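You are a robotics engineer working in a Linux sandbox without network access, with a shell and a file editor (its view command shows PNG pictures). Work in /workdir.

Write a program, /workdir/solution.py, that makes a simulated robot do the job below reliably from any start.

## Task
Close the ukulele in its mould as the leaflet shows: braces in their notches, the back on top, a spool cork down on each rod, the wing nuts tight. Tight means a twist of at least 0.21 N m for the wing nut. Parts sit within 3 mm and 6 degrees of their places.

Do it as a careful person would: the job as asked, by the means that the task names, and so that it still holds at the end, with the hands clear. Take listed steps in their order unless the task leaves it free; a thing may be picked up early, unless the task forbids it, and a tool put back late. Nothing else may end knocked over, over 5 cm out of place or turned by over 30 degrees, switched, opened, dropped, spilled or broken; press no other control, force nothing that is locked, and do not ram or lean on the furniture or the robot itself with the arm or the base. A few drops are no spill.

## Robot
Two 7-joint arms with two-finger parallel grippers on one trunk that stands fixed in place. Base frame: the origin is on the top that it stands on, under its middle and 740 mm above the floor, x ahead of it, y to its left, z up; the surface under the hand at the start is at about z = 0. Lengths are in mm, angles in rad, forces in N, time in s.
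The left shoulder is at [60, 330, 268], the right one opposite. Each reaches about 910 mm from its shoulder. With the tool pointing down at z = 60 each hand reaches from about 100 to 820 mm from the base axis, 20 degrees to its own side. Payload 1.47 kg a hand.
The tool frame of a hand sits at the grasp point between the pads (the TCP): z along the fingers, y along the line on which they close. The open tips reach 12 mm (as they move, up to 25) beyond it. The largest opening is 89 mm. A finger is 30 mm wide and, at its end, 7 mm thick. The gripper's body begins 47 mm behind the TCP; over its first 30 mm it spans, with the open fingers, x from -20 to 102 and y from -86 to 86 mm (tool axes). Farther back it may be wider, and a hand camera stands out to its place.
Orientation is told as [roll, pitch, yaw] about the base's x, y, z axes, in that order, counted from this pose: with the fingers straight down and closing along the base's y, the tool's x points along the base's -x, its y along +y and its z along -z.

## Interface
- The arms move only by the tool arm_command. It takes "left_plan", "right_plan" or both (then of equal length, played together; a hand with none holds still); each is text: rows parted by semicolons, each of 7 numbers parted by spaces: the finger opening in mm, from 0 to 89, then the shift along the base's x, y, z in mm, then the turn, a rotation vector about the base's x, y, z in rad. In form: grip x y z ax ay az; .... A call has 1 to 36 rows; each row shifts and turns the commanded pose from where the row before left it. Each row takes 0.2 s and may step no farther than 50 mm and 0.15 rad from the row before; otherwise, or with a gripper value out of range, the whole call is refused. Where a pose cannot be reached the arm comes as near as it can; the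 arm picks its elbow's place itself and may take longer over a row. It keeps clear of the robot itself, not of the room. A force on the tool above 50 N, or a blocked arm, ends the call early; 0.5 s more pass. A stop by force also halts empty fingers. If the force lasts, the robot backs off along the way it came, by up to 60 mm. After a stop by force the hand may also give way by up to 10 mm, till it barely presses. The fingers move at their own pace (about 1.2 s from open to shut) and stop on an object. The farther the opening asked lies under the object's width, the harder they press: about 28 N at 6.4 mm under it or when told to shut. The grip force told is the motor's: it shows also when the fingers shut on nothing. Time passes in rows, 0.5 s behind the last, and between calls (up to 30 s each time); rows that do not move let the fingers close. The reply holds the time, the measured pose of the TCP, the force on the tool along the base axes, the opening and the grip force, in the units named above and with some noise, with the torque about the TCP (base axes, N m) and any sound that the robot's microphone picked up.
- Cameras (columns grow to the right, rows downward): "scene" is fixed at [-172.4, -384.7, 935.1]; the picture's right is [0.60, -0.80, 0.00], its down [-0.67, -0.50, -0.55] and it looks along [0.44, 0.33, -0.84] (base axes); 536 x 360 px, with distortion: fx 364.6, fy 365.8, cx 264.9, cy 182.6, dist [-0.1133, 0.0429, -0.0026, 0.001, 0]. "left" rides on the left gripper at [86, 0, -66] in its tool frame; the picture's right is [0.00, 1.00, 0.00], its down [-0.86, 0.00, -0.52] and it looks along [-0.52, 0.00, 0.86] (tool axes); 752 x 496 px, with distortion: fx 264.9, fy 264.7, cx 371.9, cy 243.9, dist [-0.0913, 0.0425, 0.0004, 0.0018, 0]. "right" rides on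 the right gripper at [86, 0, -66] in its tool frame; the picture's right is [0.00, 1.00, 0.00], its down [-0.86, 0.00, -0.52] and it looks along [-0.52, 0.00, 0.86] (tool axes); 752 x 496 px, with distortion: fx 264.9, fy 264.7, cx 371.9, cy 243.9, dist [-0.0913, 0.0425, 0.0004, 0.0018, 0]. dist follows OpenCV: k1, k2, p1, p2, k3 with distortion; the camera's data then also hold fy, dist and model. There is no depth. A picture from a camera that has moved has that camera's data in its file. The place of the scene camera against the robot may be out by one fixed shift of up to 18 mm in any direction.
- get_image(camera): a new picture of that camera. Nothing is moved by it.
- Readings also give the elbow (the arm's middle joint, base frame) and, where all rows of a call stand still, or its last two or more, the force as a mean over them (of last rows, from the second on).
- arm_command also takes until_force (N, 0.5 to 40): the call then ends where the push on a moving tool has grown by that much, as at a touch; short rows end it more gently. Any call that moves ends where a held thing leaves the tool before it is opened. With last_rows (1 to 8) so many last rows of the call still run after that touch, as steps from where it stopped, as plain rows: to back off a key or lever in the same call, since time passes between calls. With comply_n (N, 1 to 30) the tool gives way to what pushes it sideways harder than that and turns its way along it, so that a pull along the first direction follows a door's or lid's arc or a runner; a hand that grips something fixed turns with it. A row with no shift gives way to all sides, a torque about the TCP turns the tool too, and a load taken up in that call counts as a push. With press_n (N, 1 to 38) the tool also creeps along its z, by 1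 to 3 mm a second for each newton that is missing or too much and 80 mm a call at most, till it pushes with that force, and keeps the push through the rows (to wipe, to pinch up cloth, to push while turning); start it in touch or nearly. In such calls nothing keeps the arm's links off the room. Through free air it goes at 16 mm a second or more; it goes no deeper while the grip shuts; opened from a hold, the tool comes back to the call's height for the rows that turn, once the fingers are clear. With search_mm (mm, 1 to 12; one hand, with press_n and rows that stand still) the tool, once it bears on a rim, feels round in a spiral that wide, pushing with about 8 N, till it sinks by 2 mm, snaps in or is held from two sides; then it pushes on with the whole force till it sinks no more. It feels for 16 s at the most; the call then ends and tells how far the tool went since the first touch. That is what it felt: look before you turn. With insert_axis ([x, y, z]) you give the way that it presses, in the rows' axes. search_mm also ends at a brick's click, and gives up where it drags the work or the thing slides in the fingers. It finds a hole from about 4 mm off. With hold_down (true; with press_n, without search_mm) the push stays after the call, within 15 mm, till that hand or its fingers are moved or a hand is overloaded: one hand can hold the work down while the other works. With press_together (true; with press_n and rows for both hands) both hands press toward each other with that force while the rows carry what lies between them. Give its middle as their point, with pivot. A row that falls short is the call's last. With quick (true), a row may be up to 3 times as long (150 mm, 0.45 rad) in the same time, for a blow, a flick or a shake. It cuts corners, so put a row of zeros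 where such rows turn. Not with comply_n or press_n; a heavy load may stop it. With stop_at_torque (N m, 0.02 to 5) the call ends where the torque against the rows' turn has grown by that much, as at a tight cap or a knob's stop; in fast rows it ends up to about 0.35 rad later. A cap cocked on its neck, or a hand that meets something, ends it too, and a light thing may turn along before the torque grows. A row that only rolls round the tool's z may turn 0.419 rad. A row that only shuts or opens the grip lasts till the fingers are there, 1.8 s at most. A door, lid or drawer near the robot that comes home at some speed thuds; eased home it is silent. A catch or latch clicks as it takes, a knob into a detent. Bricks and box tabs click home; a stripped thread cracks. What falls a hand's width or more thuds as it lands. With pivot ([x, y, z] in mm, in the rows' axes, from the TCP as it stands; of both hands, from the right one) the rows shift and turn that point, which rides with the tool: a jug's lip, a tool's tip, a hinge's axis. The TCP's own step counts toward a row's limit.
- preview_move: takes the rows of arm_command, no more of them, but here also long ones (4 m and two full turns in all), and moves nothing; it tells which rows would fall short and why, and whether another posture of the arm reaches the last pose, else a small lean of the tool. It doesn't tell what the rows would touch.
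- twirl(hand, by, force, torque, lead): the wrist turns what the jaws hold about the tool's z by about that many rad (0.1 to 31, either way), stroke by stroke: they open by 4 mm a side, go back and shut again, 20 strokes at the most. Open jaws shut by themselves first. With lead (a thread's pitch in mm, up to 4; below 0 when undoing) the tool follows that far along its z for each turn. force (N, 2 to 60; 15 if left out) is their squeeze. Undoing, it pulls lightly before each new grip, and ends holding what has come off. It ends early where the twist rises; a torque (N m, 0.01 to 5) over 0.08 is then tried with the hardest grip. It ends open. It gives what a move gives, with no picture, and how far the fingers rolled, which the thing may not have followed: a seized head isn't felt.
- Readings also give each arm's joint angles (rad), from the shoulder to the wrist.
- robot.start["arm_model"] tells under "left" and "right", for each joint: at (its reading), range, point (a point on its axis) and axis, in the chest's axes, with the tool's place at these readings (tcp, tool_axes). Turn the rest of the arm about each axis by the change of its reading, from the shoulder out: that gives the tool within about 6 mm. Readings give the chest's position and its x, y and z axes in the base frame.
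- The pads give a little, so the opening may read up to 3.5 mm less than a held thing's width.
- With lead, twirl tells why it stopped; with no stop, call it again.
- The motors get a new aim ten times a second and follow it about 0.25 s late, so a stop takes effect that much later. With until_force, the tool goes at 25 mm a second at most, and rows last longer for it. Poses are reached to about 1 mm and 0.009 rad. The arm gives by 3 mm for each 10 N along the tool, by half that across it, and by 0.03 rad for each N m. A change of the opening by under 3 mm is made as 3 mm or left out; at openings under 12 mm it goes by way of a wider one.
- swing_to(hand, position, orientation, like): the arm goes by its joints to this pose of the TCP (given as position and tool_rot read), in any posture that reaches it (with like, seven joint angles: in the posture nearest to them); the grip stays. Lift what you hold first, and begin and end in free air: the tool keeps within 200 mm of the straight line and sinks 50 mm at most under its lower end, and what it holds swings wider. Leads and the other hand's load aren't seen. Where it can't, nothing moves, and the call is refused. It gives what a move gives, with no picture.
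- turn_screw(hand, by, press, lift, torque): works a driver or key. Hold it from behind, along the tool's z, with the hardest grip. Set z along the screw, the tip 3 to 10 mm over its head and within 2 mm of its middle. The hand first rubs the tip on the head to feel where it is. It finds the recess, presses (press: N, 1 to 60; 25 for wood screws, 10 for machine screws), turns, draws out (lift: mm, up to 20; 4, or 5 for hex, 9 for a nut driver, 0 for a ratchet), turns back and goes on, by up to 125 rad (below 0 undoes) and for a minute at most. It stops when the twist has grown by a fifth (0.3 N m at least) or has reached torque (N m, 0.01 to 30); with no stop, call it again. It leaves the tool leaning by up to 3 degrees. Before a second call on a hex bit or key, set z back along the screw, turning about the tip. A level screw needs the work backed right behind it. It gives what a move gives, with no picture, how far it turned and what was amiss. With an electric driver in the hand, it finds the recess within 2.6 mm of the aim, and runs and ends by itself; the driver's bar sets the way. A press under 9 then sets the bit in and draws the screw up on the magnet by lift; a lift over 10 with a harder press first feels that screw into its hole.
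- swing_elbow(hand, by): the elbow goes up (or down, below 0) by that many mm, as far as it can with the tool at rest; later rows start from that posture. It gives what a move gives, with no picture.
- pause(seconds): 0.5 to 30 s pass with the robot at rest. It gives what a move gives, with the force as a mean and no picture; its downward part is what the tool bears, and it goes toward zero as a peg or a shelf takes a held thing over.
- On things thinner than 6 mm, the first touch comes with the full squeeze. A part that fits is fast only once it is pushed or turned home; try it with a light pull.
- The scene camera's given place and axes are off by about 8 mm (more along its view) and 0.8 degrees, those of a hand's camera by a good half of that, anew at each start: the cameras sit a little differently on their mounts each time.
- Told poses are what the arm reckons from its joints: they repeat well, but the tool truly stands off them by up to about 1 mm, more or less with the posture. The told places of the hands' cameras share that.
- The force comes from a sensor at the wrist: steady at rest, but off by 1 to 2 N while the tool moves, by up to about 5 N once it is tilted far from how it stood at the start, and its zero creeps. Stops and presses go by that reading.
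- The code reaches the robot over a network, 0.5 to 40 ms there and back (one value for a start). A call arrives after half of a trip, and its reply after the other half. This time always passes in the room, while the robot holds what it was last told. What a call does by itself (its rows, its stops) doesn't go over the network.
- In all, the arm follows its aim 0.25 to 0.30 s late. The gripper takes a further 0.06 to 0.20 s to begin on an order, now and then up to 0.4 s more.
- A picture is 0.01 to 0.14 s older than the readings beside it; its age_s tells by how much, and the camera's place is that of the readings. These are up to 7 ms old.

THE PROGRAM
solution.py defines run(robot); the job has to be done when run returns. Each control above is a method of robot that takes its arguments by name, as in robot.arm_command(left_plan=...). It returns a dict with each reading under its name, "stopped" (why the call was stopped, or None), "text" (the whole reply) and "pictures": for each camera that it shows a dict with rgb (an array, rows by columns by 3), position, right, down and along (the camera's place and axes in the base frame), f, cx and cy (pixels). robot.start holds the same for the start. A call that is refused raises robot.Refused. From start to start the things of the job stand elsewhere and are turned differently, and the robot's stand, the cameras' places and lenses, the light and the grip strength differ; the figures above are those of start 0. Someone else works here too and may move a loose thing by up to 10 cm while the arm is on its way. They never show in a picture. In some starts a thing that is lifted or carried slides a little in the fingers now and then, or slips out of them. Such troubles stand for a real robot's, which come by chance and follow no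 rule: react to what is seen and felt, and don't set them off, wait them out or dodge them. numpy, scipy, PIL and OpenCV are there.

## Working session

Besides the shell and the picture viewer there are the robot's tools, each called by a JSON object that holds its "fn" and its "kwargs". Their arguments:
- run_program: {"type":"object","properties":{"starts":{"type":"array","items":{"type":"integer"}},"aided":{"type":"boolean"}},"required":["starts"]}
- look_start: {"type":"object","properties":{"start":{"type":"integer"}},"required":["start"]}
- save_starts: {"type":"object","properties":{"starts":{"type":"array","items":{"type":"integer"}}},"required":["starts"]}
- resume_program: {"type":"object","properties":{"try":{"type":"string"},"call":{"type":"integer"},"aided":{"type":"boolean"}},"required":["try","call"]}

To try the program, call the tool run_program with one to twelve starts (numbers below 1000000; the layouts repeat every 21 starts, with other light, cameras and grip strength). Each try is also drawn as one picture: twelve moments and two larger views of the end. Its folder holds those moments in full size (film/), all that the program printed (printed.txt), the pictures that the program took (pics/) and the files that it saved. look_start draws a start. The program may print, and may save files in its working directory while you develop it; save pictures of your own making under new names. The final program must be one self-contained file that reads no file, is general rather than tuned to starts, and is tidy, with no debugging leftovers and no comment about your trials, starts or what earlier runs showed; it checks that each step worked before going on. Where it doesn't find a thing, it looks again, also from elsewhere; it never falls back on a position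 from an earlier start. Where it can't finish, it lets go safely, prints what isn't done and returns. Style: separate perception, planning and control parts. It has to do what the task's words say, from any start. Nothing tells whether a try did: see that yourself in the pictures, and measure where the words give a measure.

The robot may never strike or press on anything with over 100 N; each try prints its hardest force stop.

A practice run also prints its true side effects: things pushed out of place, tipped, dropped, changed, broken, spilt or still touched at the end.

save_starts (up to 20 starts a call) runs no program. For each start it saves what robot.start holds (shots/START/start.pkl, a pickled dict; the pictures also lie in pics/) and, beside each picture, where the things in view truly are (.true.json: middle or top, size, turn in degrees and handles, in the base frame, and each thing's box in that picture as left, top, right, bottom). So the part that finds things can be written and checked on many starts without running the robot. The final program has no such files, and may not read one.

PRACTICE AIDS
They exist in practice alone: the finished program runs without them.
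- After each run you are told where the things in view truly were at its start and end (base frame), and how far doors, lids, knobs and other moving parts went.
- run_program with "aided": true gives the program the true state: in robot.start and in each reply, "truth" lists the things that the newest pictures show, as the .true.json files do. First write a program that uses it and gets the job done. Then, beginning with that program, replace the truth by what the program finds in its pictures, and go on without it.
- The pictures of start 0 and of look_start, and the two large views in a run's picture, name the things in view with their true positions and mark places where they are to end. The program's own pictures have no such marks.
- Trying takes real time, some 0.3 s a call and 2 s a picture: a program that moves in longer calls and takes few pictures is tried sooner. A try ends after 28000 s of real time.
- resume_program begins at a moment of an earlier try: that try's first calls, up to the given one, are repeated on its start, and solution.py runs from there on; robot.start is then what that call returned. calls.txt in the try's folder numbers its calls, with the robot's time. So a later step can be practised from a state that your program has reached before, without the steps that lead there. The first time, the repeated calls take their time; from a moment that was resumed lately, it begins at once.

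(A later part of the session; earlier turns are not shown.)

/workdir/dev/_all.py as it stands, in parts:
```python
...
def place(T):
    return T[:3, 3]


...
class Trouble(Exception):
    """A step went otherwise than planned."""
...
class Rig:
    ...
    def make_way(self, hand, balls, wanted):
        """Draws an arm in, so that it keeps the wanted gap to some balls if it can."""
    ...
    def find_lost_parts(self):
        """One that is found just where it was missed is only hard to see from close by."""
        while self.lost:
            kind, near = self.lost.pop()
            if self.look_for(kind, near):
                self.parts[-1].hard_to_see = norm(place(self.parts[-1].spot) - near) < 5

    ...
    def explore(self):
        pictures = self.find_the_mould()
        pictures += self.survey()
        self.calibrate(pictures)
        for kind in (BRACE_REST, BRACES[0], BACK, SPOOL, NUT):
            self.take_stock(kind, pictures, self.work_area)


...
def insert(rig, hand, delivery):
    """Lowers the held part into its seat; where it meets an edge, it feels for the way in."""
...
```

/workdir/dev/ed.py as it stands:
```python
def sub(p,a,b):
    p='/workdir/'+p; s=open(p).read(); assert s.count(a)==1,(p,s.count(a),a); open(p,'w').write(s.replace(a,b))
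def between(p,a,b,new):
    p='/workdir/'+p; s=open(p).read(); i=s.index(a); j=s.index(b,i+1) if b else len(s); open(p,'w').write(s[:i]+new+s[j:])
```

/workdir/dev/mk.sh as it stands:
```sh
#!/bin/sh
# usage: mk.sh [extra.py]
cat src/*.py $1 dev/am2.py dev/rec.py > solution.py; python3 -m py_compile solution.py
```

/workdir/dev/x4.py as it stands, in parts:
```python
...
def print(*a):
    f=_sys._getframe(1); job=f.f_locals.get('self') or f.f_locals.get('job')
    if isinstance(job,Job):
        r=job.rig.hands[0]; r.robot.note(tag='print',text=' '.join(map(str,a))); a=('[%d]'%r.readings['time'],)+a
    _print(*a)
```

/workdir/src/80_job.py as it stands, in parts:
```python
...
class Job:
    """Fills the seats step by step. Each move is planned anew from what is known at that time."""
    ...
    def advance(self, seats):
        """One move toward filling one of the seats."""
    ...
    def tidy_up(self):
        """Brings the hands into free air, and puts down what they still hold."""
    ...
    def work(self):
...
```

```bash
cd /workdir; cat src/55_bench.py src/60_space.py src/62_views.py src/70_hand.py
```

```text
# ======================================================================================
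# Perception: the bench
# ======================================================================================

LEVELS = np.array([5, 9, 15, 20, 28, 38, 50, 62, 73, 84, 92, 98, 106, 114, 123, 132, 143, 155, 167, 180, 205, 235, 275,
                   2000], np.float32)
TALLEST, WALL = LEVELS[-2:]


class Bench:
    """A map of how high things may stand. Each line of sight that ends on the mat proves its way free."""

    def __init__(self, shoulders, robot_balls):
        self.grid = Grid((-250, -900), (900, 1100), 2.5)
        self.carved = np.full(self.grid.shape, TALLEST)
        self.mat_views = np.zeros(self.grid.shape, np.uint8)
        self.robot_room = np.concatenate([circle(ball[3] + 30, count=8) + ball[:3] for ball in robot_balls]
                                         + [corners((0, 520), (-450, 450), (0,))])
        for middle, radius, height in ([(s, 230, 155) for s in shoulders] + [(s, 85, 0) for s in shoulders]
                                       + [(CAMERA_POST[0], 65, 0)]):
            self.lower(circle(radius) + middle[:3], height)

    def cells(self, points):
        return (np.asarray(points)[:, 1::-1] - self.grid.low[::-1]) / self.grid.step

    def mask(self, polygon, margin=0.0):
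        mask = np.zeros(self.grid.shape, np.uint8)
        cv2.fillPoly(mask, [np.rint(self.cells(polygon) * 16).astype(np.int32)], 1, shift=4)
        size = 2 * round(margin / self.grid.step) + 1
        return cv2.dilate(mask, cv2.getStructuringElement(cv2.MORPH_ELLIPSE, (size, size))) > 0

    def lower(self, polygon, height):
        mask = self.mask(polygon)
        self.carved[mask] = np.minimum(self.carved[mask], height)

    def carve(self, picture):
        ground = picture.sample(picture.mat, picture.project(self.grid.at(0)), cv2.BORDER_CONSTANT)
        self.mat_views = cv2.add(self.mat_views, self.clear_sight(place(picture.pose), ground))

    def clear_sight(self, eye, ground):
        """Lowers the map to the lines of sight from an eye to the cells where it sees the ground."""
        ground = cv2.erode(ground * (norm(self.grid.xy - eye[:2]) < 1.8 * eye[2]), np.ones((2, 2), np.uint8))
        foot = self.cells(eye[None])[0]
        for z in np.r_[0, LEVELS[LEVELS < min(eye[2] - 40, TALLEST)]]:
            scale = 1 - z / eye[2]
            free = cv2.warpAffine(ground * 255, np.c_[scale * np.eye(2), (1 - scale) * foot], ground.shape[::-1])
            self.carved[(free > 200) & (self.carved > z)] = z
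        return ground

    def mat_outline(self):
        seen = cv2.morphologyEx((self.mat_views > 0).astype(np.uint8), cv2.MORPH_OPEN, np.ones((3, 3), np.uint8))
        _, labels, stats, _ = cv2.connectedComponentsWithStats(seen)
        areas = stats[1:, cv2.CC_STAT_AREA]
        large = np.r_[False, areas > 0.1 * areas.max(initial=0)][labels]
        return convex_outline(np.vstack([self.grid.at(0)[large], circle(10)]))

    def take_out(self, part, pictures):
        """Clears a part's own lump from the map; from now on its model stands for it."""
        for polygon, _ in footprints(part):
            mask = self.mask(polygon, 5)
            self.carved[mask] = 0
            for picture in pictures if part.kind is BACK else ():
                flat = mask & (picture.likeness(BACK.colour, self.grid.at(0))[0] > 0.5)
                self.clear_sight(place(picture.pose), flat.astype(np.uint8))

    def lean_leaflet_back(self, heights, mould):
        """The leaflet behind the mould leans away from its foot, farther than sight lines to the mat can prove."""
        behind = self.mask(convex_outline(carry(mould, LEAFLET_GROUND)))
        rise = LEAFLET_SLOPE * self.grid.xy[..., 0]
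        foot = np.where(behind, cv2.dilate(heights, np.ones((1, 7), np.uint8)) - rise, np.inf)
        heights[behind] = np.minimum(heights, np.minimum.accumulate(foot, 0) + rise)[behind]

    def heights(self, mould, parts):
        """The map with the walls, the mould and the given parts in it.

        The bench stands against walls ahead and on the right; it is open behind and adjoins another on the left."""
        mat = self.mat_outline()
        heights = self.carved.copy()
        if mould is not None:
            heights[self.mask(convex_outline(carry(mould, BOARD)), 5)] = 0
        heights = cv2.morphologyEx(heights, cv2.MORPH_OPEN, np.ones((3, 3), np.uint8))
        if mould is not None:
            self.lean_leaflet_back(heights, mould)
        heights[self.grid.xy[..., 0] < mat[:, 0].min() + 10] = 0
        room = convex_outline(np.vstack([mat, mat - 500 * X, mat + 420 * Y, self.robot_room]))
        heights[~self.mask(room)] = WALL
        stamps = [stamp for part in parts for stamp in footprints(part)]
        if mould is not None:
            heights[self.mask(convex_outline(carry(mould, BOARD * (0.99, 0.993, 1))))] = BOARD_TOP
            heights[self.mask(carry(mould, body_line(3, 0)))] = RIM
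            heights[self.mask(carry(mould, body_line(-11, 0)))] = BODY_FLOOR
            stamps += [(carry(mould, solid), top) for solid, top in MOULD_FITTINGS]
        for polygon, top in stamps:
            mask = self.mask(polygon)
            heights[mask] = np.maximum(heights[mask], top)
        return heights


def convex_outline(points):
    return points[cv2.convexHull(points[:, :2].astype(np.float32), returnPoints=False)[:, 0]]


def footprints(part):
    """Outlines from above, each with its height, that cover a part."""
    shape = part.kind.shape
    outlines = [convex_outline(carry(part.pose, solid)) for solid in shape.solids + shape.covers]
    outlines += [carry(part.pose, line) for line, _ in shape.lines if not shape.solids]
    tops = [carry(part.pose, points)[:, 2].max() for points in shape.solids + shape.covers + [l for l, _ in shape.lines]]
    return list(zip(outlines, tops))


# ======================================================================================
# Planning: free space and arm motions
# ======================================================================================

class Space:
    """Distances to the things on the bench, from a map of their heights."""

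    def __init__(self, grid, heights):
        self.grid = grid
        self.sideways = np.stack([
            np.maximum(cv2.distanceTransform((heights <= below).astype(np.uint8), cv2.DIST_L2, 5).clip(0, 500) - 0.5, 0)
            for below in np.r_[0, LEVELS[:-1]]], -1) * grid.step

    def clearance(self, points):
        above = np.maximum(points[..., 2:] - LEVELS, 0)
        return np.sqrt((self.sideways[self.grid.cell(points)] ** 2 + above ** 2).min(-1))


def ball_gaps(a, a_radii, b, b_radii):
    """The narrowest gap between two sets of balls."""
    squares = dot(a, a)[..., :, None] + dot(b, b)[..., None, :] - 2 * a @ transposed(b)
    return (np.sqrt(np.maximum(squares, 0)) - a_radii[:, None] - b_radii).min((-1, -2))


class Mover:
    """Plans collision-free motions for one arm while the other one stands still."""

    SWING_MARGIN = 22.0
    JOINT_WEIGHTS = np.array([1.0, 1.0, 1.0, 0.8, 0.6, 0.6, 0.3])

    def __init__(self, arm, joints, space, other_balls):
        self.arm, self.joints, self.space = arm, joints, space
        self.others = np.vstack([CAMERA_POST, CAMERA_BOOM, other_balls + (0, 0, 0, 8)])

    def tool_gap(self, T, balls):
        """The gap between balls that ride on the tool and the things on the bench."""
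        points = carry_each(T, balls[:, :3])
        above_bench = np.where(balls[:, 3] > BLADE, points[..., 2], np.inf)
        return (np.minimum(self.space.clearance(points), above_bench) - balls[:, 3]).min(-1)

    def arm_gap(self, q, balls):
        """The gap between the arm's links and the bench, and between the robot's parts."""
        middles, T = self.arm.balls(q)
        radii, link = ARM_BALLS[:, 4], self.arm.ball_links
        tool = carry_each(T, balls[:, :3])
        moving, low, high = link > 1, link <= 2, link >= 5
        everything = np.concatenate([middles[..., moving, :], tool], -2)
        front = np.concatenate([middles[..., high, :], tool], -2)
        return np.min([
            (np.minimum(self.space.clearance(middles[..., moving, :]), middles[..., moving, 2]) - radii[moving]).min(-1),
            ball_gaps(everything, np.r_[radii[moving], balls[:, 3]], self.others[:, :3], self.others[:, 3]),
            ball_gaps(front, np.r_[radii[high], balls[:, 3]], middles[..., low, :], radii[low]),
            ball_gaps(tool, balls[:, 3], middles[..., link == 3, :], radii[link == 3]),
            ball_gaps(tool, balls[:, 3], middles[..., link == 5, :], radii[link == 5]) + 15], 0)

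    def gap(self, q, balls):
        return np.minimum(self.arm_gap(q, balls), self.tool_gap(self.arm.forward(q), balls))

    def travel(self, q0, q1):
        return norm((q1 - q0) * self.JOINT_WEIGHTS)

    def awkwardness(self, q):
        """Low for postures with the elbow up, the wrist untwisted and the joints off their limits."""
        elbow = self.arm.balls(q)[0][..., 13, 2]
        room = np.minimum(q - self.arm.limits[:, 0], self.arm.limits[:, 1] - q)
        return (0.6 * abs(q[..., 2]) + 0.5 * abs(q[..., 4]) + (565 - elbow) / 250
                + 3 * np.maximum(0.4 - room, 0).sum(-1))

    def postures(self, poses, balls, roll=0.0, margin=10.0):
        """The postures at the first pose from which the arm can follow all poses, best first.

        At the last pose the wrist must also be free to roll on by the given angle."""
        q = cost = None
        for T in reversed(poses):
            options = self.arm.postures(T)
            if q is None and roll:
                options = options[abs(options[:, 6] + self.arm.roll_sign * roll) < self.arm.limits[6, 1] - 0.25]
            own = self.awkwardness(options) / len(poses)
            if q is not None and len(options):
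                jumps = abs(options[:, None] - q).max(-1)
                own = own + np.where(jumps < 0.6, cost + 0.5 * jumps, np.inf).min(1)
            best = np.argsort(own)[:60]
            best = best[np.isfinite(own[best])]
            if not len(best):
                return np.zeros((0, 7)), np.zeros(0)
            gap = self.arm_gap(options[best], balls)
            keep = gap > margin
            q, cost = options[best][keep], (own[best] + np.interp(gap, (10, 18, 32), (1, 0.4, 0)))[keep]
            if not len(q):
                break
        order = np.argsort(cost)
        return q[order], cost[order]

    def swing_is_free(self, q0, q1, balls, margin):
        share = np.linspace(0, 1, 3 + int(self.travel(q0, q1) / 0.04))[:, None]
        q = q0 + share * (q1 - q0)
        path = self.arm.forward(q)[:, :3, 3]
        off_line = norm(path - path[0] - share * (path[-1] - path[0])).max()
        sink = min(path[0, 2], path[-1, 2]) - path[:, 2].min()
        if off_line > 170 or sink > 35:
            return False
        return bool((self.gap(q[1:-1:4], balls) > margin).all() and (self.gap(q[1:-1], balls) > margin).all())

    def route(self, q0, q1, balls, rng, caution=0):
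        """Postures that lead from q0 to q1 by swings of the joints, or None (a lazy road map).

        With caution (1, 2, ...) it does not go the direct way, and passes higher."""
        margin = min(self.SWING_MARGIN, self.gap(np.array([q0, q1]), balls).min() - 2)
        if not caution and self.swing_is_free(q0, q1, balls, margin):
            return [q1]
        for spread in (0.15, 0.35, 0.7, 1.0):
            share = np.clip(rng.random((250, 1)) + spread * rng.normal(size=(250, 7)) / 2, 0, 1)
            q = q0 + share * (q1 - q0) + spread * rng.normal(size=(250, 7)) * (0.7, 1, 0.7, 1, 0.7, 1, 0.3)
            q = np.clip(q, self.arm.limits[:, 0] + 0.2, self.arm.limits[:, 1] - 0.2)
            x, _, z = self.arm.forward(q)[:, :3, 3].T
            q = np.vstack([q0, q1, q[(self.gap(q, balls) > self.SWING_MARGIN + 10) & (x > -150) & (z > 130 + 40 * caution)
                                     & (z < 650)]])
            lengths = self.travel(q, q[:, None]) ** 1.5 + 1.0
            lengths[0, 1] = lengths[1, 0] = np.inf
            proven = set()
            for _ in range(250):
                before = dijkstra(lengths, indices=1, return_predecessors=True)[1]
                if before[0] < 0:
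                    break
                path = [0]
                while path[-1] != 1:
                    path.append(before[path[-1]])
                for a, b in zip(path, path[1:]):
                    if (a, b) not in proven and not self.swing_is_free(q[a], q[b], balls, margin):
                        lengths[a, b] = lengths[b, a] = np.inf
                        break
                    proven.add((a, b))
                else:
                    return list(q[path[1:]])
        return None


# ======================================================================================
# Planning: where to look from, and where to wait
# ======================================================================================

def viewing(eye, target, yaw):
    """The tool pose that has the camera at the eye, with the clear part of its picture on the target."""
    sight = unit(np.asarray(target, float) - eye)
    T = pose(R=spin(unit(np.cross(sight, Z)), math.acos(-sight[2]))) @ tool_pose((0, 0, 0), yaw, 0.26)
    return shift(*(eye - carry(T, place(CAMERA_IN_TOOL)))) @ T


def views_of(target, eye, yaw):
    """Tool poses that show a target, each with a cost for how far it strays from the wanted eye and yaw."""
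    steps = [(0, 0, 0), (0, 0, 90)] + [step for radius in (70, 150, 260) for step in circle(radius, count=6)]
    return [(norm(np.array(step)) / 120 + abs(turned) / 1.5, viewing(np.add(eye, step), target, yaw + turned))
            for step in steps for turned in np.radians((0, 40, -40, 90, -90, 180))]


def survey_plan(mould, again):
    """Targets, eyes and yaws that cover the bench around the mould; they differ each time.

    The first time some views look in from outside, over the things that stand around; later at the mould's sides."""
    height, aside, yaw = (430, 0, 0.0) if not again else (350, 100 * (again % 2), 0.9 * again)
    views = []
    for row, y in enumerate(range(aside - 420, aside + 421, 210)):
        columns = [(-220, yaw + math.pi / 2 * (-1) ** row), (60, yaw)] + [(230, yaw)] * (y < -100)
        views += [((x, y, 0), (x - 40 * (x > 100), y, height), turned) for x, turned in columns[::(-1) ** row]]
    if again:
        views += [((x / 2, y / 2, 0), (x, y, 300), yaw) for x, y in ((130, 150), (-160, 150), (-160, -170), (130, -170))]
    else:
        views.insert(0, ((0, -600, 0), (0, -660, 400), 0))
        views.insert(7, ((290, -130, 0), (330, -130, 410), math.pi))
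        views += [((40, 560, 0), (40, 620, 400), 0), ((290, 170, 0), (330, 170, 410), math.pi)]
    return [(place(mould) + target, place(mould) + eye, turned) for target, eye, turned in views]


def waiting_postures(mover):
    """Postures with the hand drawn in, all round the arm's foot."""
    found = []
    for radius, azimuth in itertools.product((260, 380), np.radians(range(-150, 180, 30))):
        where = shift(*mover.arm.points[0]) @ turn(Z, azimuth) @ shift(radius, 0, 130)
        found += list(mover.postures([tool_pose(place(where), azimuth + math.pi)], OPEN_TOOL)[0][:1])
    return np.array(found).reshape(-1, 7)


# ======================================================================================
# Control: one hand
# ======================================================================================

class Trouble(Exception):
    """A step went otherwise than planned."""


class Refusal(Trouble):
    """The robot would not do what it was told, and nothing moved."""


class Hand:
    """One arm with its gripper and its camera.

    A held part has its pose in the tool frame. Up is the way out of the place where the tool is at work."""

    def __init__(self, robot, name, readings):
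        self.robot, self.name, self.readings = robot, name, readings
        chest = pose(readings['chest position'], np.array(readings['chest axes']).T)
        self.arm = Arm(readings['arm_model'][name], chest, mirrored=name == 'left')
        self.camera = Camera()
        self.told_aim = self.told_pose
        self.grip = FULLY_OPEN
        self.held = self.grasp = None
        self.up = Z

    def reading(self, name):
        return np.array(self.readings[f'{self.name}_{name}'])

    @property
    def told_pose(self):
        roll, pitch, yaw = self.reading('tool_rot')
        return tool_pose(self.reading('position'), yaw, pitch, roll)

    @property
    def pose(self):
        return self.camera.frame @ self.told_pose

    @property
    def aim(self):
        """The pose that the arm was last told to take; the next rows count from there."""
        return self.camera.frame @ self.told_aim

    @property
    def joints(self):
        return self.reading('joint angles')

    @property
    def opening(self):
        return float(self.reading('opening'))

    @property
    def touched(self):
        return bool(self.readings['stopped'])

    @property
    def tool_balls(self):
        return np.vstack([tool_balls(self.opening)] + ([part_balls(self.held)] if self.held else []))

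    @property
    def balls(self):
        return self.arm.all_balls(self.joints, self.tool_balls)

    def call(self, control, **arguments):
        """Runs one of the robot's controls; gives why it was stopped, or None."""
        try:
            self.readings.update(getattr(self.robot, control)(**arguments))
        except self.robot.Refused as refusal:
            raise Refusal(f'{control} was refused: {refusal}') from refusal
        return self.readings['stopped']

    def check_hold(self):
        if self.held and self.opening < 1.5:
            raise Trouble(f'the {self.held.kind.name} has slipped out')

    def plan_of(self, rows):
        return {self.name + '_plan': '; '.join(' '.join(f'{value:.5f}' for value in (self.grip, *row)) for row in rows)}

    def is_kept_from(self, target):
        """Whether the robot would stop a glide to this pose, to keep the arm off its own body."""
        return "robot's body" in self.robot.preview_move(**self.plan_of([np.r_[difference(self.aim, target)]]))['text']

    def play(self, rows, **options):
        """Plays rows, each a shift and a rotation vector; gives why that was stopped, or None."""
        stopped = self.call('arm_command', **self.plan_of(rows), **options)
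        path, reached = [self.told_aim], self.told_pose
        for step in map(twist, np.repeat(rows, 20, 0) / 20):
            path.append(pose(place(path[-1]) + place(step), step[:3, :3] @ path[-1][:3, :3]))
        if stopped and 'until_force' in options:
            self.told_aim = min(path, key=lambda T: norm(place(T) - place(reached)))
        else:
            self.told_aim = reached if stopped or 'press_n' in options else path[-1]
        if not is_like(self.told_aim, reached, 8, 0.1):
            self.told_aim = reached
        self.check_hold()
        return stopped

        if opening != self.grip:
            self.grip = opening
            self.play(np.zeros((1, 6)))

    def glide(self, *targets, step=30.0, turn_step=0.12, **options):
        """Moves along straight lines, so many mm and rad a row; gives why it was stopped, or None."""
        rows = []
        for start, target in zip((self.aim,) + targets, targets):
            offset, rotation = difference(start, target)
            count = min(36 // len(targets), 1 + int(max(norm(offset) / step, norm(rotation) / turn_step)))
            rows += [np.r_[offset, rotation] / count] * count
        return self.play(rows, **options)

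    def move_to(self, target, step=30.0):
        """Glides to a pose that has to be reached."""
        stopped = self.glide(target, step=step)
        if stopped or not is_like(self.pose, target, 4, 0.05):
            raise Trouble(f'the {self.name} hand fell short: {stopped}')

    def withdraw(self, offset):
        """Shifts the tool into freer air, as far as the arm can."""
        if self.glide(shift(*offset) @ self.aim):
            raise Trouble(f'the {self.name} hand was stopped: {self.readings["stopped"]}')

    def over(self, target, height):
        return shift(*height * self.up) @ target

    def feel_down(self, target, above, below, step, force):
        """Lowers the tool from above a pose to below it, until it touches; gives how far above it came to rest."""
        self.glide(self.over(target, above), self.over(target, -below), step=step, until_force=force)
        return (place(self.pose) - place(target)) @ self.up

    def mean(self, name, count=1):
        """A reading at rest, as the mean of several."""
        values = []
        for _ in range(count):
            self.play(np.zeros((1, 6)))
            values.append(self.reading(name))
        return np.mean(values, 0)

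    def swing(self, joints):
        T = self.arm.forward(joints)
        angles = Rotation.from_matrix((T @ POINTING_DOWN)[:3, :3]).as_euler('xyz')
        stopped = self.call('swing_to', hand=self.name, position=place(T).tolist(), orientation=angles.tolist(),
                            like=joints.tolist())
        self.told_aim = T if is_like(T, self.told_pose, 3, 0.03) and not stopped else self.told_pose
        self.up = Z
        self.check_hold()
        if stopped:
            raise Trouble(f'the {self.name} arm was stopped: {stopped}')

    def picture(self, other_balls):
        data = self.robot.get_image(camera=self.name)['pictures'][self.name]
        own_balls = self.balls[:len(ARM_BALLS)][self.arm.ball_links < 5]
        return Picture(data, self.camera, self.told_pose, self.opening, np.vstack([CAMERA_POST, own_balls, other_balls]))
```

```bash
cd /workdir; export OMP_NUM_THREADS=1 OPENBLAS_NUM_THREADS=1
python3 - <<'E'
import sys; sys.path.insert(0,'dev')
from ed import *
between('src/80_job.py',"    def work(self):",None,'''    def work(self):
        for step in self.steps:
            while seats := [seat for seat in step if not seat.done]:
                if self.fruitless_moves > self.PATIENCE:
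                    raise Trouble(f'no {seats[0].kind.name} gets into its place')
                try:
                    self.tidy_up()
                    self.rig.find_lost_parts()
                    self.advance(seats)
                except Trouble as trouble:
                    print(f'Trying again: {trouble}')
                self.fruitless_moves = 0 if any(seat.done for seat in seats) else self.fruitless_moves + 1

    def retire(self):
        """Puts down what the hands still hold, and takes them away from the mould."""
        over_mould = np.array([(*place(self.rig.mould)[:2], z, 160) for z in (100, 300)])
        for _ in range(4):
            try:
                self.tidy_up()
                for hand in self.rig.hands:
                    self.rig.make_way(hand, over_mould, 30)
                return
            except Trouble as trouble:
                print(f'Trying again: {trouble}')


def run(robot):
    job = Job(robot)
    try:
        job.rig.explore()
        try:
            job.work()
        finally:
            job.retire()
    except Trouble as trouble:
        print(f'Giving up: {trouble}')
    left = [seat.kind.name for seat in job.open_seats]
    print('Not in place: ' + ', '.join(left) if left else 'The ukulele is closed and clamped.')
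''')
E
cp -r src bak/src_034; sh dev/mk.sh dev/x4.py; timeout 500 python3 dev/dry.py 24 2>&1 | tail -8
```

```text
calls 475 pics 64 28 s
30072
```

{"fn": "run_program", "kwargs": {"starts": [169,186,165,190,157,160,161,174,188], "aided": true}}

```text
start 169: the program ran to its end; ended at 2221 s after 1174 calls; force stops 0; side effects: none; picture: runs/034_start169/film.png
truly, at the start (base frame, mm): middle brace middle [110.0, 109.0, 7.0], turned 23.0 degrees; short brace middle [163.0, 69.0, 7.0], turned 1.0 degrees; long brace middle [240.0, 24.0, 9.0], turned 179.0 degrees; ukulele back middle [405.0, 278.0, 13.0], turned 171.0 degrees; clamp spool middle [49.0, -186.0, 9.0], turned 135.0 degrees; clamp spool middle [206.0, -261.0, 9.0], turned -95.0 degrees; clamp spool middle [541.0, -328.0, 9.0], turned -19.0 degrees; clamp spool middle [127.0, -244.0, 9.0], turned -2.0 degrees; clamp spool middle [365.0, -160.0, 9.0], turned 11.0 degrees; wing nut middle [298.0, -254.0, 7.0], turned -57.0 degrees; wing nut middle [443.0, -133.0, 7.0], turned 117.0 degrees; wing nut middle [403.0, -229.0, 7.0], turned -162.0 degrees; wing nut middle [285.0, -138.0, 7.0], turned 132.0 degrees; wing nut middle [458.0, -208.0, 7.0], turned -123.0 degrees; rectifier valve middle [418.0, -339.0, 57.0], turned -90.0 degrees; power valve middle [333.0, -339.0, 49.0], turned -90.0 degrees
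truly, at the end (base frame, mm): middle brace middle [360.0, 115.0, 63.0], turned -90.0 degrees; short brace middle [358.0, 62.0, 63.0], turned -90.0 degrees; long brace middle [240.0, 24.0, 9.0], turned 179.0 degrees; ukulele back middle [405.0, 278.0, 13.0], turned 171.0 degrees; clamp spool middle [49.0, -186.0, 9.0], turned 135.0 degrees; clamp spool middle [206.0, -261.0, 9.0], turned -95.0 degrees; clamp spool middle [541.0, -328.0, 9.0], turned -19.0 degrees; clamp spool middle [127.0, -244.0, 9.0], turned -2.0 degrees; clamp spool middle [365.0, -160.0, 9.0], turned 11.0 degrees; wing nut middle [298.0, -254.0, 7.0], turned -57.0 degrees; wing nut middle [105.0, -70.0, 7.0], turned 37.0 degrees; wing nut middle [403.0, -229.0, 7.0], turned -162.0 degrees; wing nut middle [285.0, -138.0, 7.0], turned 132.0 degrees; wing nut middle [458.0, -208.0, 7.0], turned -123.0 degrees; rectifier valve middle [418.0, -339.0, 57.0], turned -90.0 degrees; small valve middle [418.0, -393.0, 43.0], turned -90.0 degrees
[300] Trying again: no long brace that can be taken is to be seen
[364] Trying again: no long brace that can be taken is to be seen
[426] Trying again: no long brace that can be taken is to be seen
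[489] Trying again: no long brace that can be taken is to be seen
[545] Trying again: no long brace that can be taken is to be seen
[679] Trying again: no long brace that can be taken is to be seen
[739] Trying again: no long brace that can be taken is to be seen
[802] Trying again: no long brace that can be taken is to be seen
[868] Trying again: no long brace that can be taken is to be seen
[937] Trying again: no long brace that can be taken is to be seen
[996] Trying again: no long brace that can be taken is to be seen
[1059] Trying again: no long brace that can be taken is to be seen
[1133] Trying again: no long brace that can be taken is to be seen
[1201] Trying again: no long brace that can be taken is to be seen
[1268] Trying again: no long brace that can be taken is to be seen
[1334] Trying again: no long brace that can be taken is to be seen
[1403] Trying again: no long brace that can be taken is to be seen
[1463] Trying again: no long brace that can be taken is to be seen
[1526] Trying again: no long brace that can be taken is to be seen
[1625] Trying again: no long brace that can be taken is to be seen
[1686] Trying again: no long brace that can be taken is to be seen
[1748] Trying again: no long brace that can be taken is to be seen
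[1815] Trying again: no long brace that can be taken is to be seen
[1883] Trying again: no long brace that can be taken is to be seen
[1940] Trying again: no long brace that can be taken is to be seen
[2008] Trying again: no long brace that can be taken is to be seen
[2081] Trying again: no long brace that can be taken is to be seen
[2144] Trying again: no long brace that can be taken is to be seen
[2210] Trying again: no long brace that can be taken is to be seen
[2220] Giving up: no long brace gets into its place
[2220] Not in place: long brace, back, spool, spool, spool, spool, spool, wing nut, wing nut, wing nut, wing nut, wing nut
real s 2930 cpu 330

start 186: the program ran to its end; ended at 1315 s after 778 calls; force stops 0; side effects: none; picture: runs/034_start186/film.png
truly, at the start (base frame, mm): middle brace middle [132.0, 164.0, 7.0], turned 31.0 degrees; short brace middle [173.0, -84.0, 10.0], turned -89.0 degrees; long brace middle [237.0, 60.0, 7.0], turned -4.0 degrees; ukulele back middle [369.0, 335.0, 13.0], turned 172.0 degrees; clamp spool middle [213.0, -217.0, 9.0], turned -48.0 degrees; clamp spool middle [78.0, -90.0, 9.0], turned -27.0 degrees; clamp spool middle [352.0, -189.0, 9.0], turned 48.0 degrees; clamp spool middle [109.0, -193.0, 9.0], turned -40.0 degrees; clamp spool middle [517.0, -241.0, 9.0], turned -71.0 degrees; wing nut middle [480.0, -83.0, 7.0], turned 102.0 degrees; wing nut middle [106.0, 83.0, 7.0], turned 26.0 degrees; wing nut middle [565.0, -310.0, 7.0], turned -127.0 degrees; wing nut middle [267.0, -151.0, 7.0], turned -76.0 degrees; wing nut middle [485.0, -157.0, 7.0], turned -140.0 degrees; ukulele leaflet middle [617.0, 40.0, 133.0], turned -90.0 degrees; rectifier valve middle [418.0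, -339.0, 57.0], turned -90.0 degrees
truly, at the end (base frame, mm): ukulele back middle [358.0, 40.0, 83.0], turned -90.0 degrees; clamp spool middle [286.0, 118.0, 82.0], turned 4.0 degrees; clamp spool middle [430.0, 118.0, 82.0], turned 24.0 degrees; clamp spool middle [448.0, -15.0, 82.0], turned 53.0 degrees; clamp spool middle [358.0, -90.0, 82.0], turned -163.0 degrees; clamp spool middle [267.0, -15.0, 82.0], turned 114.0 degrees; wing nut middle [430.0, 118.0, 99.0], turned -139.0 degrees; wing nut middle [448.0, -15.0, 99.0], turned 5.0 degrees; wing nut middle [268.0, -15.0, 99.0], turned -53.0 degrees; wing nut middle [286.0, 118.0, 99.0], turned -173.0 degrees; wing nut middle [358.0, -91.0, 99.0], turned -88.0 degrees; rectifier valve middle [418.0, -339.0, 57.0], turned -90.0 degrees; small valve middle [418.0, -393.0, 43.0], turned -90.0 degrees; power valve middle [333.0, -339.0, 49.0], turned -90.0 degrees; small valve middle [333.0, -393.0, 43.0], turned -90.0 degrees; power valve middle [248.0, -339.0, 49.0], turned -90.0 degrees
[1315] The ukulele is closed and clamped.
real s 1728 cpu 99

start 165: the program ran to its end; ended at 3377 s after 1375 calls; force stops 0; side effects: none; picture: runs/034_start165/film.png
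truly, at the start (base frame, mm): middle brace middle [132.0, 164.0, 7.0], turned 31.0 degrees; short brace middle [173.0, -84.0, 10.0], turned -89.0 degrees; long brace middle [237.0, 60.0, 7.0], turned -4.0 degrees; ukulele back middle [369.0, 335.0, 13.0], turned 172.0 degrees; clamp spool middle [213.0, -217.0, 9.0], turned -48.0 degrees; clamp spool middle [78.0, -90.0, 9.0], turned -27.0 degrees; clamp spool middle [352.0, -188.0, 9.0], turned 48.0 degrees; clamp spool middle [109.0, -193.0, 9.0], turned -40.0 degrees; clamp spool middle [517.0, -241.0, 9.0], turned -71.0 degrees; wing nut middle [480.0, -83.0, 7.0], turned 102.0 degrees; wing nut middle [106.0, 83.0, 7.0], turned 26.0 degrees; wing nut middle [565.0, -310.0, 7.0], turned -126.0 degrees; wing nut middle [267.0, -151.0, 7.0], turned -76.0 degrees; wing nut middle [485.0, -157.0, 7.0], turned -140.0 degrees; ukulele leaflet middle [617.0, 40.0, 133.0], turned -90.0 degrees; brace rest middle [198.0, 48.0, 4.0], turned -90.0 degrees
truly, at the end (base frame, mm): ukulele back middle [358.0, 41.0, 83.0], turned -90.0 degrees; clamp spool middle [286.0, 118.0, 82.0], turned -67.0 degrees; clamp spool middle [19.0, 65.0, 18.0], turned -25.0 degrees; clamp spool middle [358.0, -90.0, 82.0], turned 16.0 degrees; clamp spool middle [449.0, -15.0, 82.0], turned -151.0 degrees; clamp spool middle [268.0, -15.0, 82.0], turned -54.0 degrees; wing nut middle [126.0, -23.0, 6.0], turned -162.0 degrees; wing nut middle [105.0, 89.0, 7.0], turned 22.0 degrees; wing nut middle [565.0, -310.0, 7.0], turned -126.0 degrees; wing nut middle [267.0, -151.0, 7.0], turned -76.0 degrees; wing nut middle [485.0, -157.0, 7.0], turned -140.0 degrees; rectifier valve middle [418.0, -339.0, 57.0], turned -90.0 degrees;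 small valve middle [418.0, -393.0, 43.0], turned -90.0 degrees; power valve middle [333.0, -339.0, 49.0], turned -90.0 degrees; small valve middle [333.0, -393.0, 43.0], turned -90.0 degrees; power valve middle [248.0, -339.0, 49.0], turned -90.0 degrees
[163] Trying again: the wing nut has slipped out
[440] Trying again: the spool has slipped out
[577] Trying again: no spool that can be taken is to be seen
[669] Trying again: no spool that can be taken is to be seen
[765] Trying again: no spool that can be taken is to be seen
[859] Trying again: no spool that can be taken is to be seen
[943] Trying again: no spool that can be taken is to be seen
[1031] Trying again: no spool that can be taken is to be seen
[1161] Trying again: no spool that can be taken is to be seen
[1245] Trying again: no spool that can be taken is to be seen
[1333] Trying again: no spool that can be taken is to be seen
[1425] Trying again: no spool that can be taken is to be seen
[1516] Trying again: no spool that can be taken is to be seen
[1603] Trying again: no spool that can be taken is to be seen
[1697] Trying again: no spool that can be taken is to be seen
[1796] Trying again: no spool that can be taken is to be seen
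[1889] Trying again: no spool that can be taken is to be seen
[1977] Trying again: no spool that can be taken is to be seen
[2068] Trying again: no spool that can be taken is to be seen
[2162] Trying again: no spool that can be taken is to be seen
[2246] Trying again: no spool that can be taken is to be seen
[2333] Trying again: no spool that can be taken is to be seen
[2449] Trying again: no spool that can be taken is to be seen
[2533] Trying again: no spool that can be taken is to be seen
[2621] Trying again: no spool that can be taken is to be seen
[2712] Trying again: no spool that can be taken is to be seen
[2805] Trying again: no spool that can be taken is to be seen
[2891] Trying again: no spool that can be taken is to be seen
[2995] Trying again: no spool that can be taken is to be seen
[3096] Trying again: no spool that can be taken is to be seen
[3187] Trying again: no spool that can be taken is to be seen
[3279] Trying again: no spool that can be taken is to be seen
[3372] Trying again: no spool that can be taken is to be seen
[3377] Giving up: no spool gets into its place
[3377] Not in place: spool, wing nut, wing nut, wing nut, wing nut, wing nut
real s 5659 cpu 1869

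start 190: the program ran to its end; ended at 1545 s after 936 calls; force stops 1, the hardest at 50 N; side effects: none; picture: runs/034_start190/film.png
truly, at the start (base frame, mm): middle brace middle [111.0, 109.0, 7.0], turned 23.0 degrees; short brace middle [163.0, 69.0, 7.0], turned 1.0 degrees; long brace middle [240.0, 24.0, 9.0], turned 179.0 degrees; ukulele back middle [405.0, 277.0, 13.0], turned 171.0 degrees; clamp spool middle [49.0, -186.0, 9.0], turned 135.0 degrees; clamp spool middle [206.0, -261.0, 9.0], turned -95.0 degrees; clamp spool middle [540.0, -328.0, 9.0], turned -19.0 degrees; clamp spool middle [126.0, -244.0, 9.0], turned -2.0 degrees; clamp spool middle [365.0, -160.0, 9.0], turned 11.0 degrees; wing nut middle [298.0, -254.0, 7.0], turned -57.0 degrees; wing nut middle [443.0, -133.0, 7.0], turned 117.0 degrees; wing nut middle [403.0, -229.0, 7.0], turned -162.0 degrees; wing nut middle [285.0, -138.0, 7.0], turned 132.0 degrees; wing nut middle [458.0, -208.0, 7.0], turned -123.0 degrees; power valve middle [333.0, -339.0, 49.0], turned -90.0 degrees; rectifier valve middle [418.0, -339.0, 57.0], turned -90.0 degrees
truly, at the end (base frame, mm): ukulele back middle [359.0, 39.0, 83.0], turned -90.0 degrees; clamp spool middle [267.0, -15.0, 82.0], turned 12.0 degrees; clamp spool middle [286.0, 118.0, 82.0], turned 157.0 degrees; clamp spool middle [358.0, -91.0, 82.0], turned -125.0 degrees; clamp spool middle [447.0, -15.0, 82.0], turned -142.0 degrees; clamp spool middle [430.0, 118.0, 82.0], turned 21.0 degrees; wing nut middle [430.0, 118.0, 99.0], turned -82.0 degrees; wing nut middle [358.0, -90.0, 99.0], turned -82.0 degrees; wing nut middle [286.0, 118.0, 99.0], turned -175.0 degrees; wing nut middle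 [448.0, -15.0, 99.0], turned -177.0 degrees; wing nut middle [268.0, -15.0, 99.0], turned -176.0 degrees; rectifier valve middle [418.0, -339.0, 57.0], turned -90.0 degrees; small valve middle [418.0, -393.0, 43.0], turned -90.0 degrees; power valve middle [333.0, -339.0, 49.0], turned -90.0 degrees; small valve middle [333.0, -393.0, 43.0], turned -90.0 degrees; power valve middle [248.0, -339.0, 49.0], turned -90.0 degrees
[246] Trying again: the long brace does not slide on
[1051] Trying again: the fingers missed the wing nut
[1078] Trying again: the wing nut has slipped out
[1365] Trying again: the wing nut has slipped out
[1394] Trying again: the wing nut has slipped out
[1545] The ukulele is closed and clamped.
real s 2039 cpu 148

start 157: the program ran to its end; ended at 1269 s after 768 calls; force stops 0; side effects: none; picture: runs/034_start157/film.png
truly, at the start (base frame, mm): middle brace middle [103.0, 186.0, 7.0], turned 138.0 degrees; short brace middle [182.0, 395.0, 7.0], turned -26.0 degrees; long brace middle [121.0, 53.0, 7.0], turned -154.0 degrees; ukulele back middle [375.0, 421.0, 13.0], turned 175.0 degrees; clamp spool middle [54.0, -159.0, 9.0], turned -42.0 degrees; clamp spool middle [65.0, -88.0, 9.0], turned 59.0 degrees; clamp spool middle [341.0, -115.0, 9.0], turned 157.0 degrees; clamp spool middle [427.0, -69.0, 9.0], turned -43.0 degrees; clamp spool middle [679.0, -132.0, 9.0], turned 132.0 degrees; wing nut middle [276.0, -108.0, 7.0], turned 43.0 degrees; wing nut middle [271.0, -62.0, 7.0], turned 1.0 degrees; wing nut middle [167.0, -147.0, 7.0], turned 46.0 degrees; wing nut middle [420.0, -146.0, 7.0], turned 167.0 degrees; wing nut middle [339.0, -33.0, 7.0], turned 130.0 degrees; rectifier valve middle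 [418.0, -239.0, 57.0], turned -90.0 degrees; power valve middle [333.0, -239.0, 49.0], turned -90.0 degrees
truly, at the end (base frame, mm): ukulele back middle [358.0, 140.0, 83.0], turned -90.0 degrees; clamp spool middle [431.0, 218.0, 82.0], turned 153.0 degrees; clamp spool middle [268.0, 86.0, 82.0], turned 64.0 degrees; clamp spool middle [357.0, 10.0, 82.0], turned 15.0 degrees; clamp spool middle [286.0, 218.0, 82.0], turned 96.0 degrees; clamp spool middle [449.0, 85.0, 82.0], turned -133.0 degrees; wing nut middle [268.0, 85.0, 99.0], turned 155.0 degrees; wing nut middle [448.0, 85.0, 99.0], turned 38.0 degrees; wing nut middle [358.0, 10.0, 99.0], turned 34.0 degrees; wing nut middle [430.0, 218.0, 99.0], turned 65.0 degrees; wing nut middle [286.0, 218.0, 99.0], turned 64.0 degrees; small valve middle [333.0, -293.0, 43.0], turned -90.0 degrees; power valve middle [333.0, -239.0, 49.0], turned -90.0 degrees; small valve middle [248.0, -293.0, 43.0], turned -90.0 degrees; rectifier valve middle [418.0, -239.0, 57.0], turned -90.0 degrees; power valve middle [248.0, -239.0, 49.0], turned -90.0 degrees
[1269] The ukulele is closed and clamped.
real s 1604 cpu 92

start 160: the program ran to its end; ended at 1312 s after 779 calls; force stops 0; side effects: none; picture: runs/034_start160/film.png
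truly, at the start (base frame, mm): middle brace middle [98.0, 210.0, 7.0], turned 90.0 degrees; short brace middle [104.0, 113.0, 7.0], turned 155.0 degrees; long brace middle [184.0, -19.0, 10.0], turned -159.0 degrees; ukulele back middle [362.0, 304.0, 13.0], turned -179.0 degrees; clamp spool middle [451.0, -159.0, 9.0], turned -168.0 degrees; clamp spool middle [115.0, -79.0, 9.0], turned -113.0 degrees; clamp spool middle [174.0, -250.0, 9.0], turned -114.0 degrees; clamp spool middle [265.0, -218.0, 9.0], turned -137.0 degrees; clamp spool middle [349.0, -198.0, 9.0], turned 137.0 degrees; wing nut middle [427.0, -222.0, 7.0], turned -134.0 degrees; wing nut middle [100.0, 13.0, 7.0], turned -3.0 degrees; wing nut middle [569.0, -216.0, 7.0], turned 2.0 degrees; wing nut middle [517.0, -234.0, 7.0], turned 29.0 degrees; wing nut middle [404.0, -274.0, 7.0], turned -90.0 degrees; rectifier valve middle [418.0, -339.0, 57.0], turned -90.0 degrees; power valve middle [333.0, -339.0, 49.0], turned -90.0 degrees
truly, at the end (base frame, mm): ukulele back middle [359.0, 40.0, 83.0], turned -90.0 degrees; clamp spool middle [358.0, -91.0, 82.0], turned -91.0 degrees; clamp spool middle [449.0, -15.0, 82.0], turned 144.0 degrees; clamp spool middle [431.0, 118.0, 82.0], turned -135.0 degrees; clamp spool middle [285.0, 118.0, 82.0], turned -172.0 degrees; clamp spool middle [268.0, -15.0, 82.0], turned 129.0 degrees; wing nut middle [268.0, -15.0, 99.0], turned 129.0 degrees; wing nut middle [430.0, 118.0, 99.0], turned -82.0 degrees; wing nut middle [358.0, -90.0, 99.0], turned 93.0 degrees; wing nut middle [286.0, 118.0, 99.0], turned -174.0 degrees; wing nut middle [448.0, -15.0, 99.0], turned -84.0 degrees; rectifier valve middle [418.0, -339.0, 57.0], turned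 -90.0 degrees; small valve middle [418.0, -393.0, 43.0], turned -90.0 degrees; power valve middle [333.0, -339.0, 49.0], turned -90.0 degrees; small valve middle [333.0, -393.0, 43.0], turned -90.0 degrees; power valve middle [248.0, -339.0, 49.0], turned -90.0 degrees
[1312] The ukulele is closed and clamped.
real s 1699 cpu 99

start 161: the program ran to its end; ended at 1383 s after 812 calls; force stops 0; side effects: none; picture: runs/034_start161/film.png
truly, at the start (base frame, mm): middle brace middle [85.0, 635.0, 7.0], turned 133.0 degrees; short brace middle [231.0, 684.0, 4.0], turned -153.0 degrees; long brace middle [170.0, 538.0, 10.0], turned 75.0 degrees; ukulele back middle [378.0, 758.0, 13.0], turned 180.0 degrees; clamp spool middle [103.0, 443.0, 9.0], turned -121.0 degrees; clamp spool middle [450.0, 208.0, 9.0], turned -112.0 degrees; clamp spool middle [316.0, 241.0, 9.0], turned -156.0 degrees; clamp spool middle [590.0, 199.0, 9.0], turned -158.0 degrees; wing nut middle [288.0, 318.0, 7.0], turned 45.0 degrees; wing nut middle [245.0, 224.0, 7.0], turned -30.0 degrees; wing nut middle [409.0, 286.0, 7.0], turned 21.0 degrees; wing nut middle [484.0, 490.0, 7.0], turned -101.0 degrees; wing nut middle [138.0, 384.0, 7.0], turned 125.0 degrees; rectifier valve middle [418.0, 111.0, 57.0], turned -90.0 degrees; small valve middle [418.0, 57.0, 43.0], turned -90.0 degrees; small valve middle [333.0, 57.0, 43.0], turned -90.0 degrees
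truly, at the end (base frame, mm): ukulele back middle [359.0, 491.0, 83.0], turned -89.0 degrees; clamp spool middle [358.0, 360.0, 82.0], turned 132.0 degrees; clamp spool middle [430.0, 568.0, 82.0], turned -103.0 degrees; clamp spool middle [285.0, 568.0, 82.0], turned 161.0 degrees; clamp spool middle [267.0, 435.0, 82.0], turned 124.0 degrees; clamp spool middle [448.0, 435.0, 82.0], turned -140.0 degrees; wing nut middle [358.0, 360.0, 99.0], turned 66.0 degrees; wing nut middle [448.0, 435.0, 99.0], turned -82.0 degrees; wing nut middle [286.0, 568.0, 99.0], turned 100.0 degrees; wing nut middle [268.0, 435.0, 99.0], turned 94.0 degrees; wing nut middle [430.0, 568.0, 99.0], turned -54.0 degrees; rectifier valve middle [418.0, 111.0, 57.0], turned -90.0 degrees; power valve middle [333.0, 111.0, 49.0], turned -90.0 degrees; small valve middle [418.0, 57.0, 43.0], turned -90.0 degrees; small valve middle [333.0, 57.0, 43.0], turned -90.0 degrees; power valve middle [248.0, 111.0, 49.0], turned -90.0 degrees
[1383] The ukulele is closed and clamped.
real s 1791 cpu 114

start 174: the program ran to its end; ended at 1423 s after 842 calls; force stops 0; side effects: none; picture: runs/034_start174/film.png
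truly, at the start (base frame, mm): middle brace middle [260.0, -182.0, 7.0], turned 154.0 degrees; short brace middle [194.0, 328.0, 7.0], turned 11.0 degrees; long brace middle [196.0, 55.0, 11.0], turned -38.0 degrees; ukulele back middle [375.0, 310.0, 13.0], turned -179.0 degrees; clamp spool middle [83.0, 22.0, 9.0], turned 89.0 degrees; clamp spool middle [83.0, -206.0, 9.0], turned -112.0 degrees; clamp spool middle [408.0, -244.0, 9.0], turned -60.0 degrees; clamp spool middle [417.0, -166.0, 9.0], turned 73.0 degrees; clamp spool middle [556.0, -313.0, 9.0], turned -19.0 degrees; wing nut middle [548.0, -236.0, 7.0], turned 80.0 degrees; wing nut middle [169.0, -326.0, 7.0], turned -98.0 degrees; wing nut middle [491.0, 122.0, 7.0], turned -154.0 degrees; wing nut middle [242.0, -270.0, 7.0], turned 45.0 degrees; wing nut middle [199.0, -198.0, 7.0], turned -86.0 degrees; rectifier valve middle [418.0, -339.0, 57.0], turned -90.0 degrees; power valve middle [333.0, -339.0, 49.0], turned -90.0 degrees
truly, at the end (base frame, mm): ukulele back middle [359.0, 39.0, 83.0], turned -90.0 degrees; clamp spool middle [430.0, 119.0, 82.0], turned 3.0 degrees; clamp spool middle [285.0, 118.0, 82.0], turned 148.0 degrees; clamp spool middle [267.0, -15.0, 82.0], turned 175.0 degrees; clamp spool middle [448.0, -16.0, 82.0], turned -161.0 degrees; clamp spool middle [357.0, -91.0, 82.0], turned 173.0 degrees; wing nut middle [358.0, -90.0, 99.0], turned 6.0 degrees; wing nut middle [430.0, 118.0, 99.0], turned 35.0 degrees; wing nut middle [286.0, 118.0, 99.0], turned 4.0 degrees; wing nut middle [448.0, -15.0, 99.0], turned -144.0 degrees; wing nut middle [268.0, -15.0, 99.0], turned 97.0 degrees; rectifier valve middle [418.0, -339.0, 57.0], turned -90.0 degrees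; small valve middle [418.0, -393.0, 43.0], turned -90.0 degrees; power valve middle [333.0, -339.0, 49.0], turned -90.0 degrees; small valve middle [333.0, -393.0, 43.0], turned -90.0 degrees; power valve middle [248.0, -339.0, 49.0], turned -90.0 degrees
[1001] Trying again: the wing nut has slipped out
[1226] Trying again: the fingers missed the wing nut
[1423] The ukulele is closed and clamped.
real s 1889 cpu 116

start 188: the program ran to its end; ended at 1386 s after 801 calls; force stops 0; side effects: none; picture: runs/034_start188/film.png
truly, at the start (base frame, mm): middle brace middle [213.0, -94.0, 10.0], turned 39.0 degrees; short brace middle [129.0, 245.0, 7.0], turned 26.0 degrees; long brace middle [105.0, 30.0, 7.0], turned 32.0 degrees; ukulele back middle [362.0, 292.0, 13.0], turned -172.0 degrees; clamp spool middle [234.0, -220.0, 9.0], turned 177.0 degrees; clamp spool middle [593.0, -270.0, 9.0], turned 12.0 degrees; clamp spool middle [459.0, -161.0, 9.0], turned 41.0 degrees; clamp spool middle [541.0, -351.0, 9.0], turned -30.0 degrees; clamp spool middle [528.0, -224.0, 9.0], turned 171.0 degrees; wing nut middle [120.0, -112.0, 7.0], turned 98.0 degrees; wing nut middle [368.0, -248.0, 7.0], turned -70.0 degrees; wing nut middle [38.0, -99.0, 7.0], turned -32.0 degrees; wing nut middle [140.0, -230.0, 7.0], turned 105.0 degrees; wing nut middle [484.0, 1.0, 7.0], turned 79.0 degrees; rectifier valve middle [418.0, -339.0, 57.0], turned -90.0 degrees; power valve middle [333.0, -339.0, 49.0], turned -90.0 degrees
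truly, at the end (base frame, mm): ukulele back middle [359.0, 40.0, 83.0], turned -90.0 degrees; clamp spool middle [286.0, 118.0, 82.0], turned -30.0 degrees; clamp spool middle [268.0, -14.0, 82.0], turned 147.0 degrees; clamp spool middle [449.0, -15.0, 82.0], turned -167.0 degrees; clamp spool middle [430.0, 118.0, 82.0], turned 59.0 degrees; clamp spool middle [358.0, -91.0, 82.0], turned -126.0 degrees; wing nut middle [358.0, -90.0, 99.0], turned -81.0 degrees; wing nut middle [448.0, -15.0, 99.0], turned -172.0 degrees; wing nut middle [286.0, 118.0, 99.0], turned -176.0 degrees; wing nut middle [268.0, -15.0, 99.0], turned 128.0 degrees; wing nut middle [430.0, 118.0, 99.0], turned 99.0 degrees; rectifier valve middle [418.0, -339.0, 57.0], turned -90.0 degrees; small valve middle [418.0, -393.0, 43.0], turned -90.0 degrees; power valve middle [333.0, -339.0, 49.0], turned -90.0 degrees; small valve middle [333.0, -393.0, 43.0], turned -90.0 degrees; power valve middle [248.0, -339.0, 49.0], turned -90.0 degrees
[1132] Trying again: the fingers missed the wing nut
[1164] Trying again: the fingers missed the wing nut
[1200] Trying again: the wing nut has slipped out
[1385] The ukulele is closed and clamped.
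real s 1834 cpu 107
```

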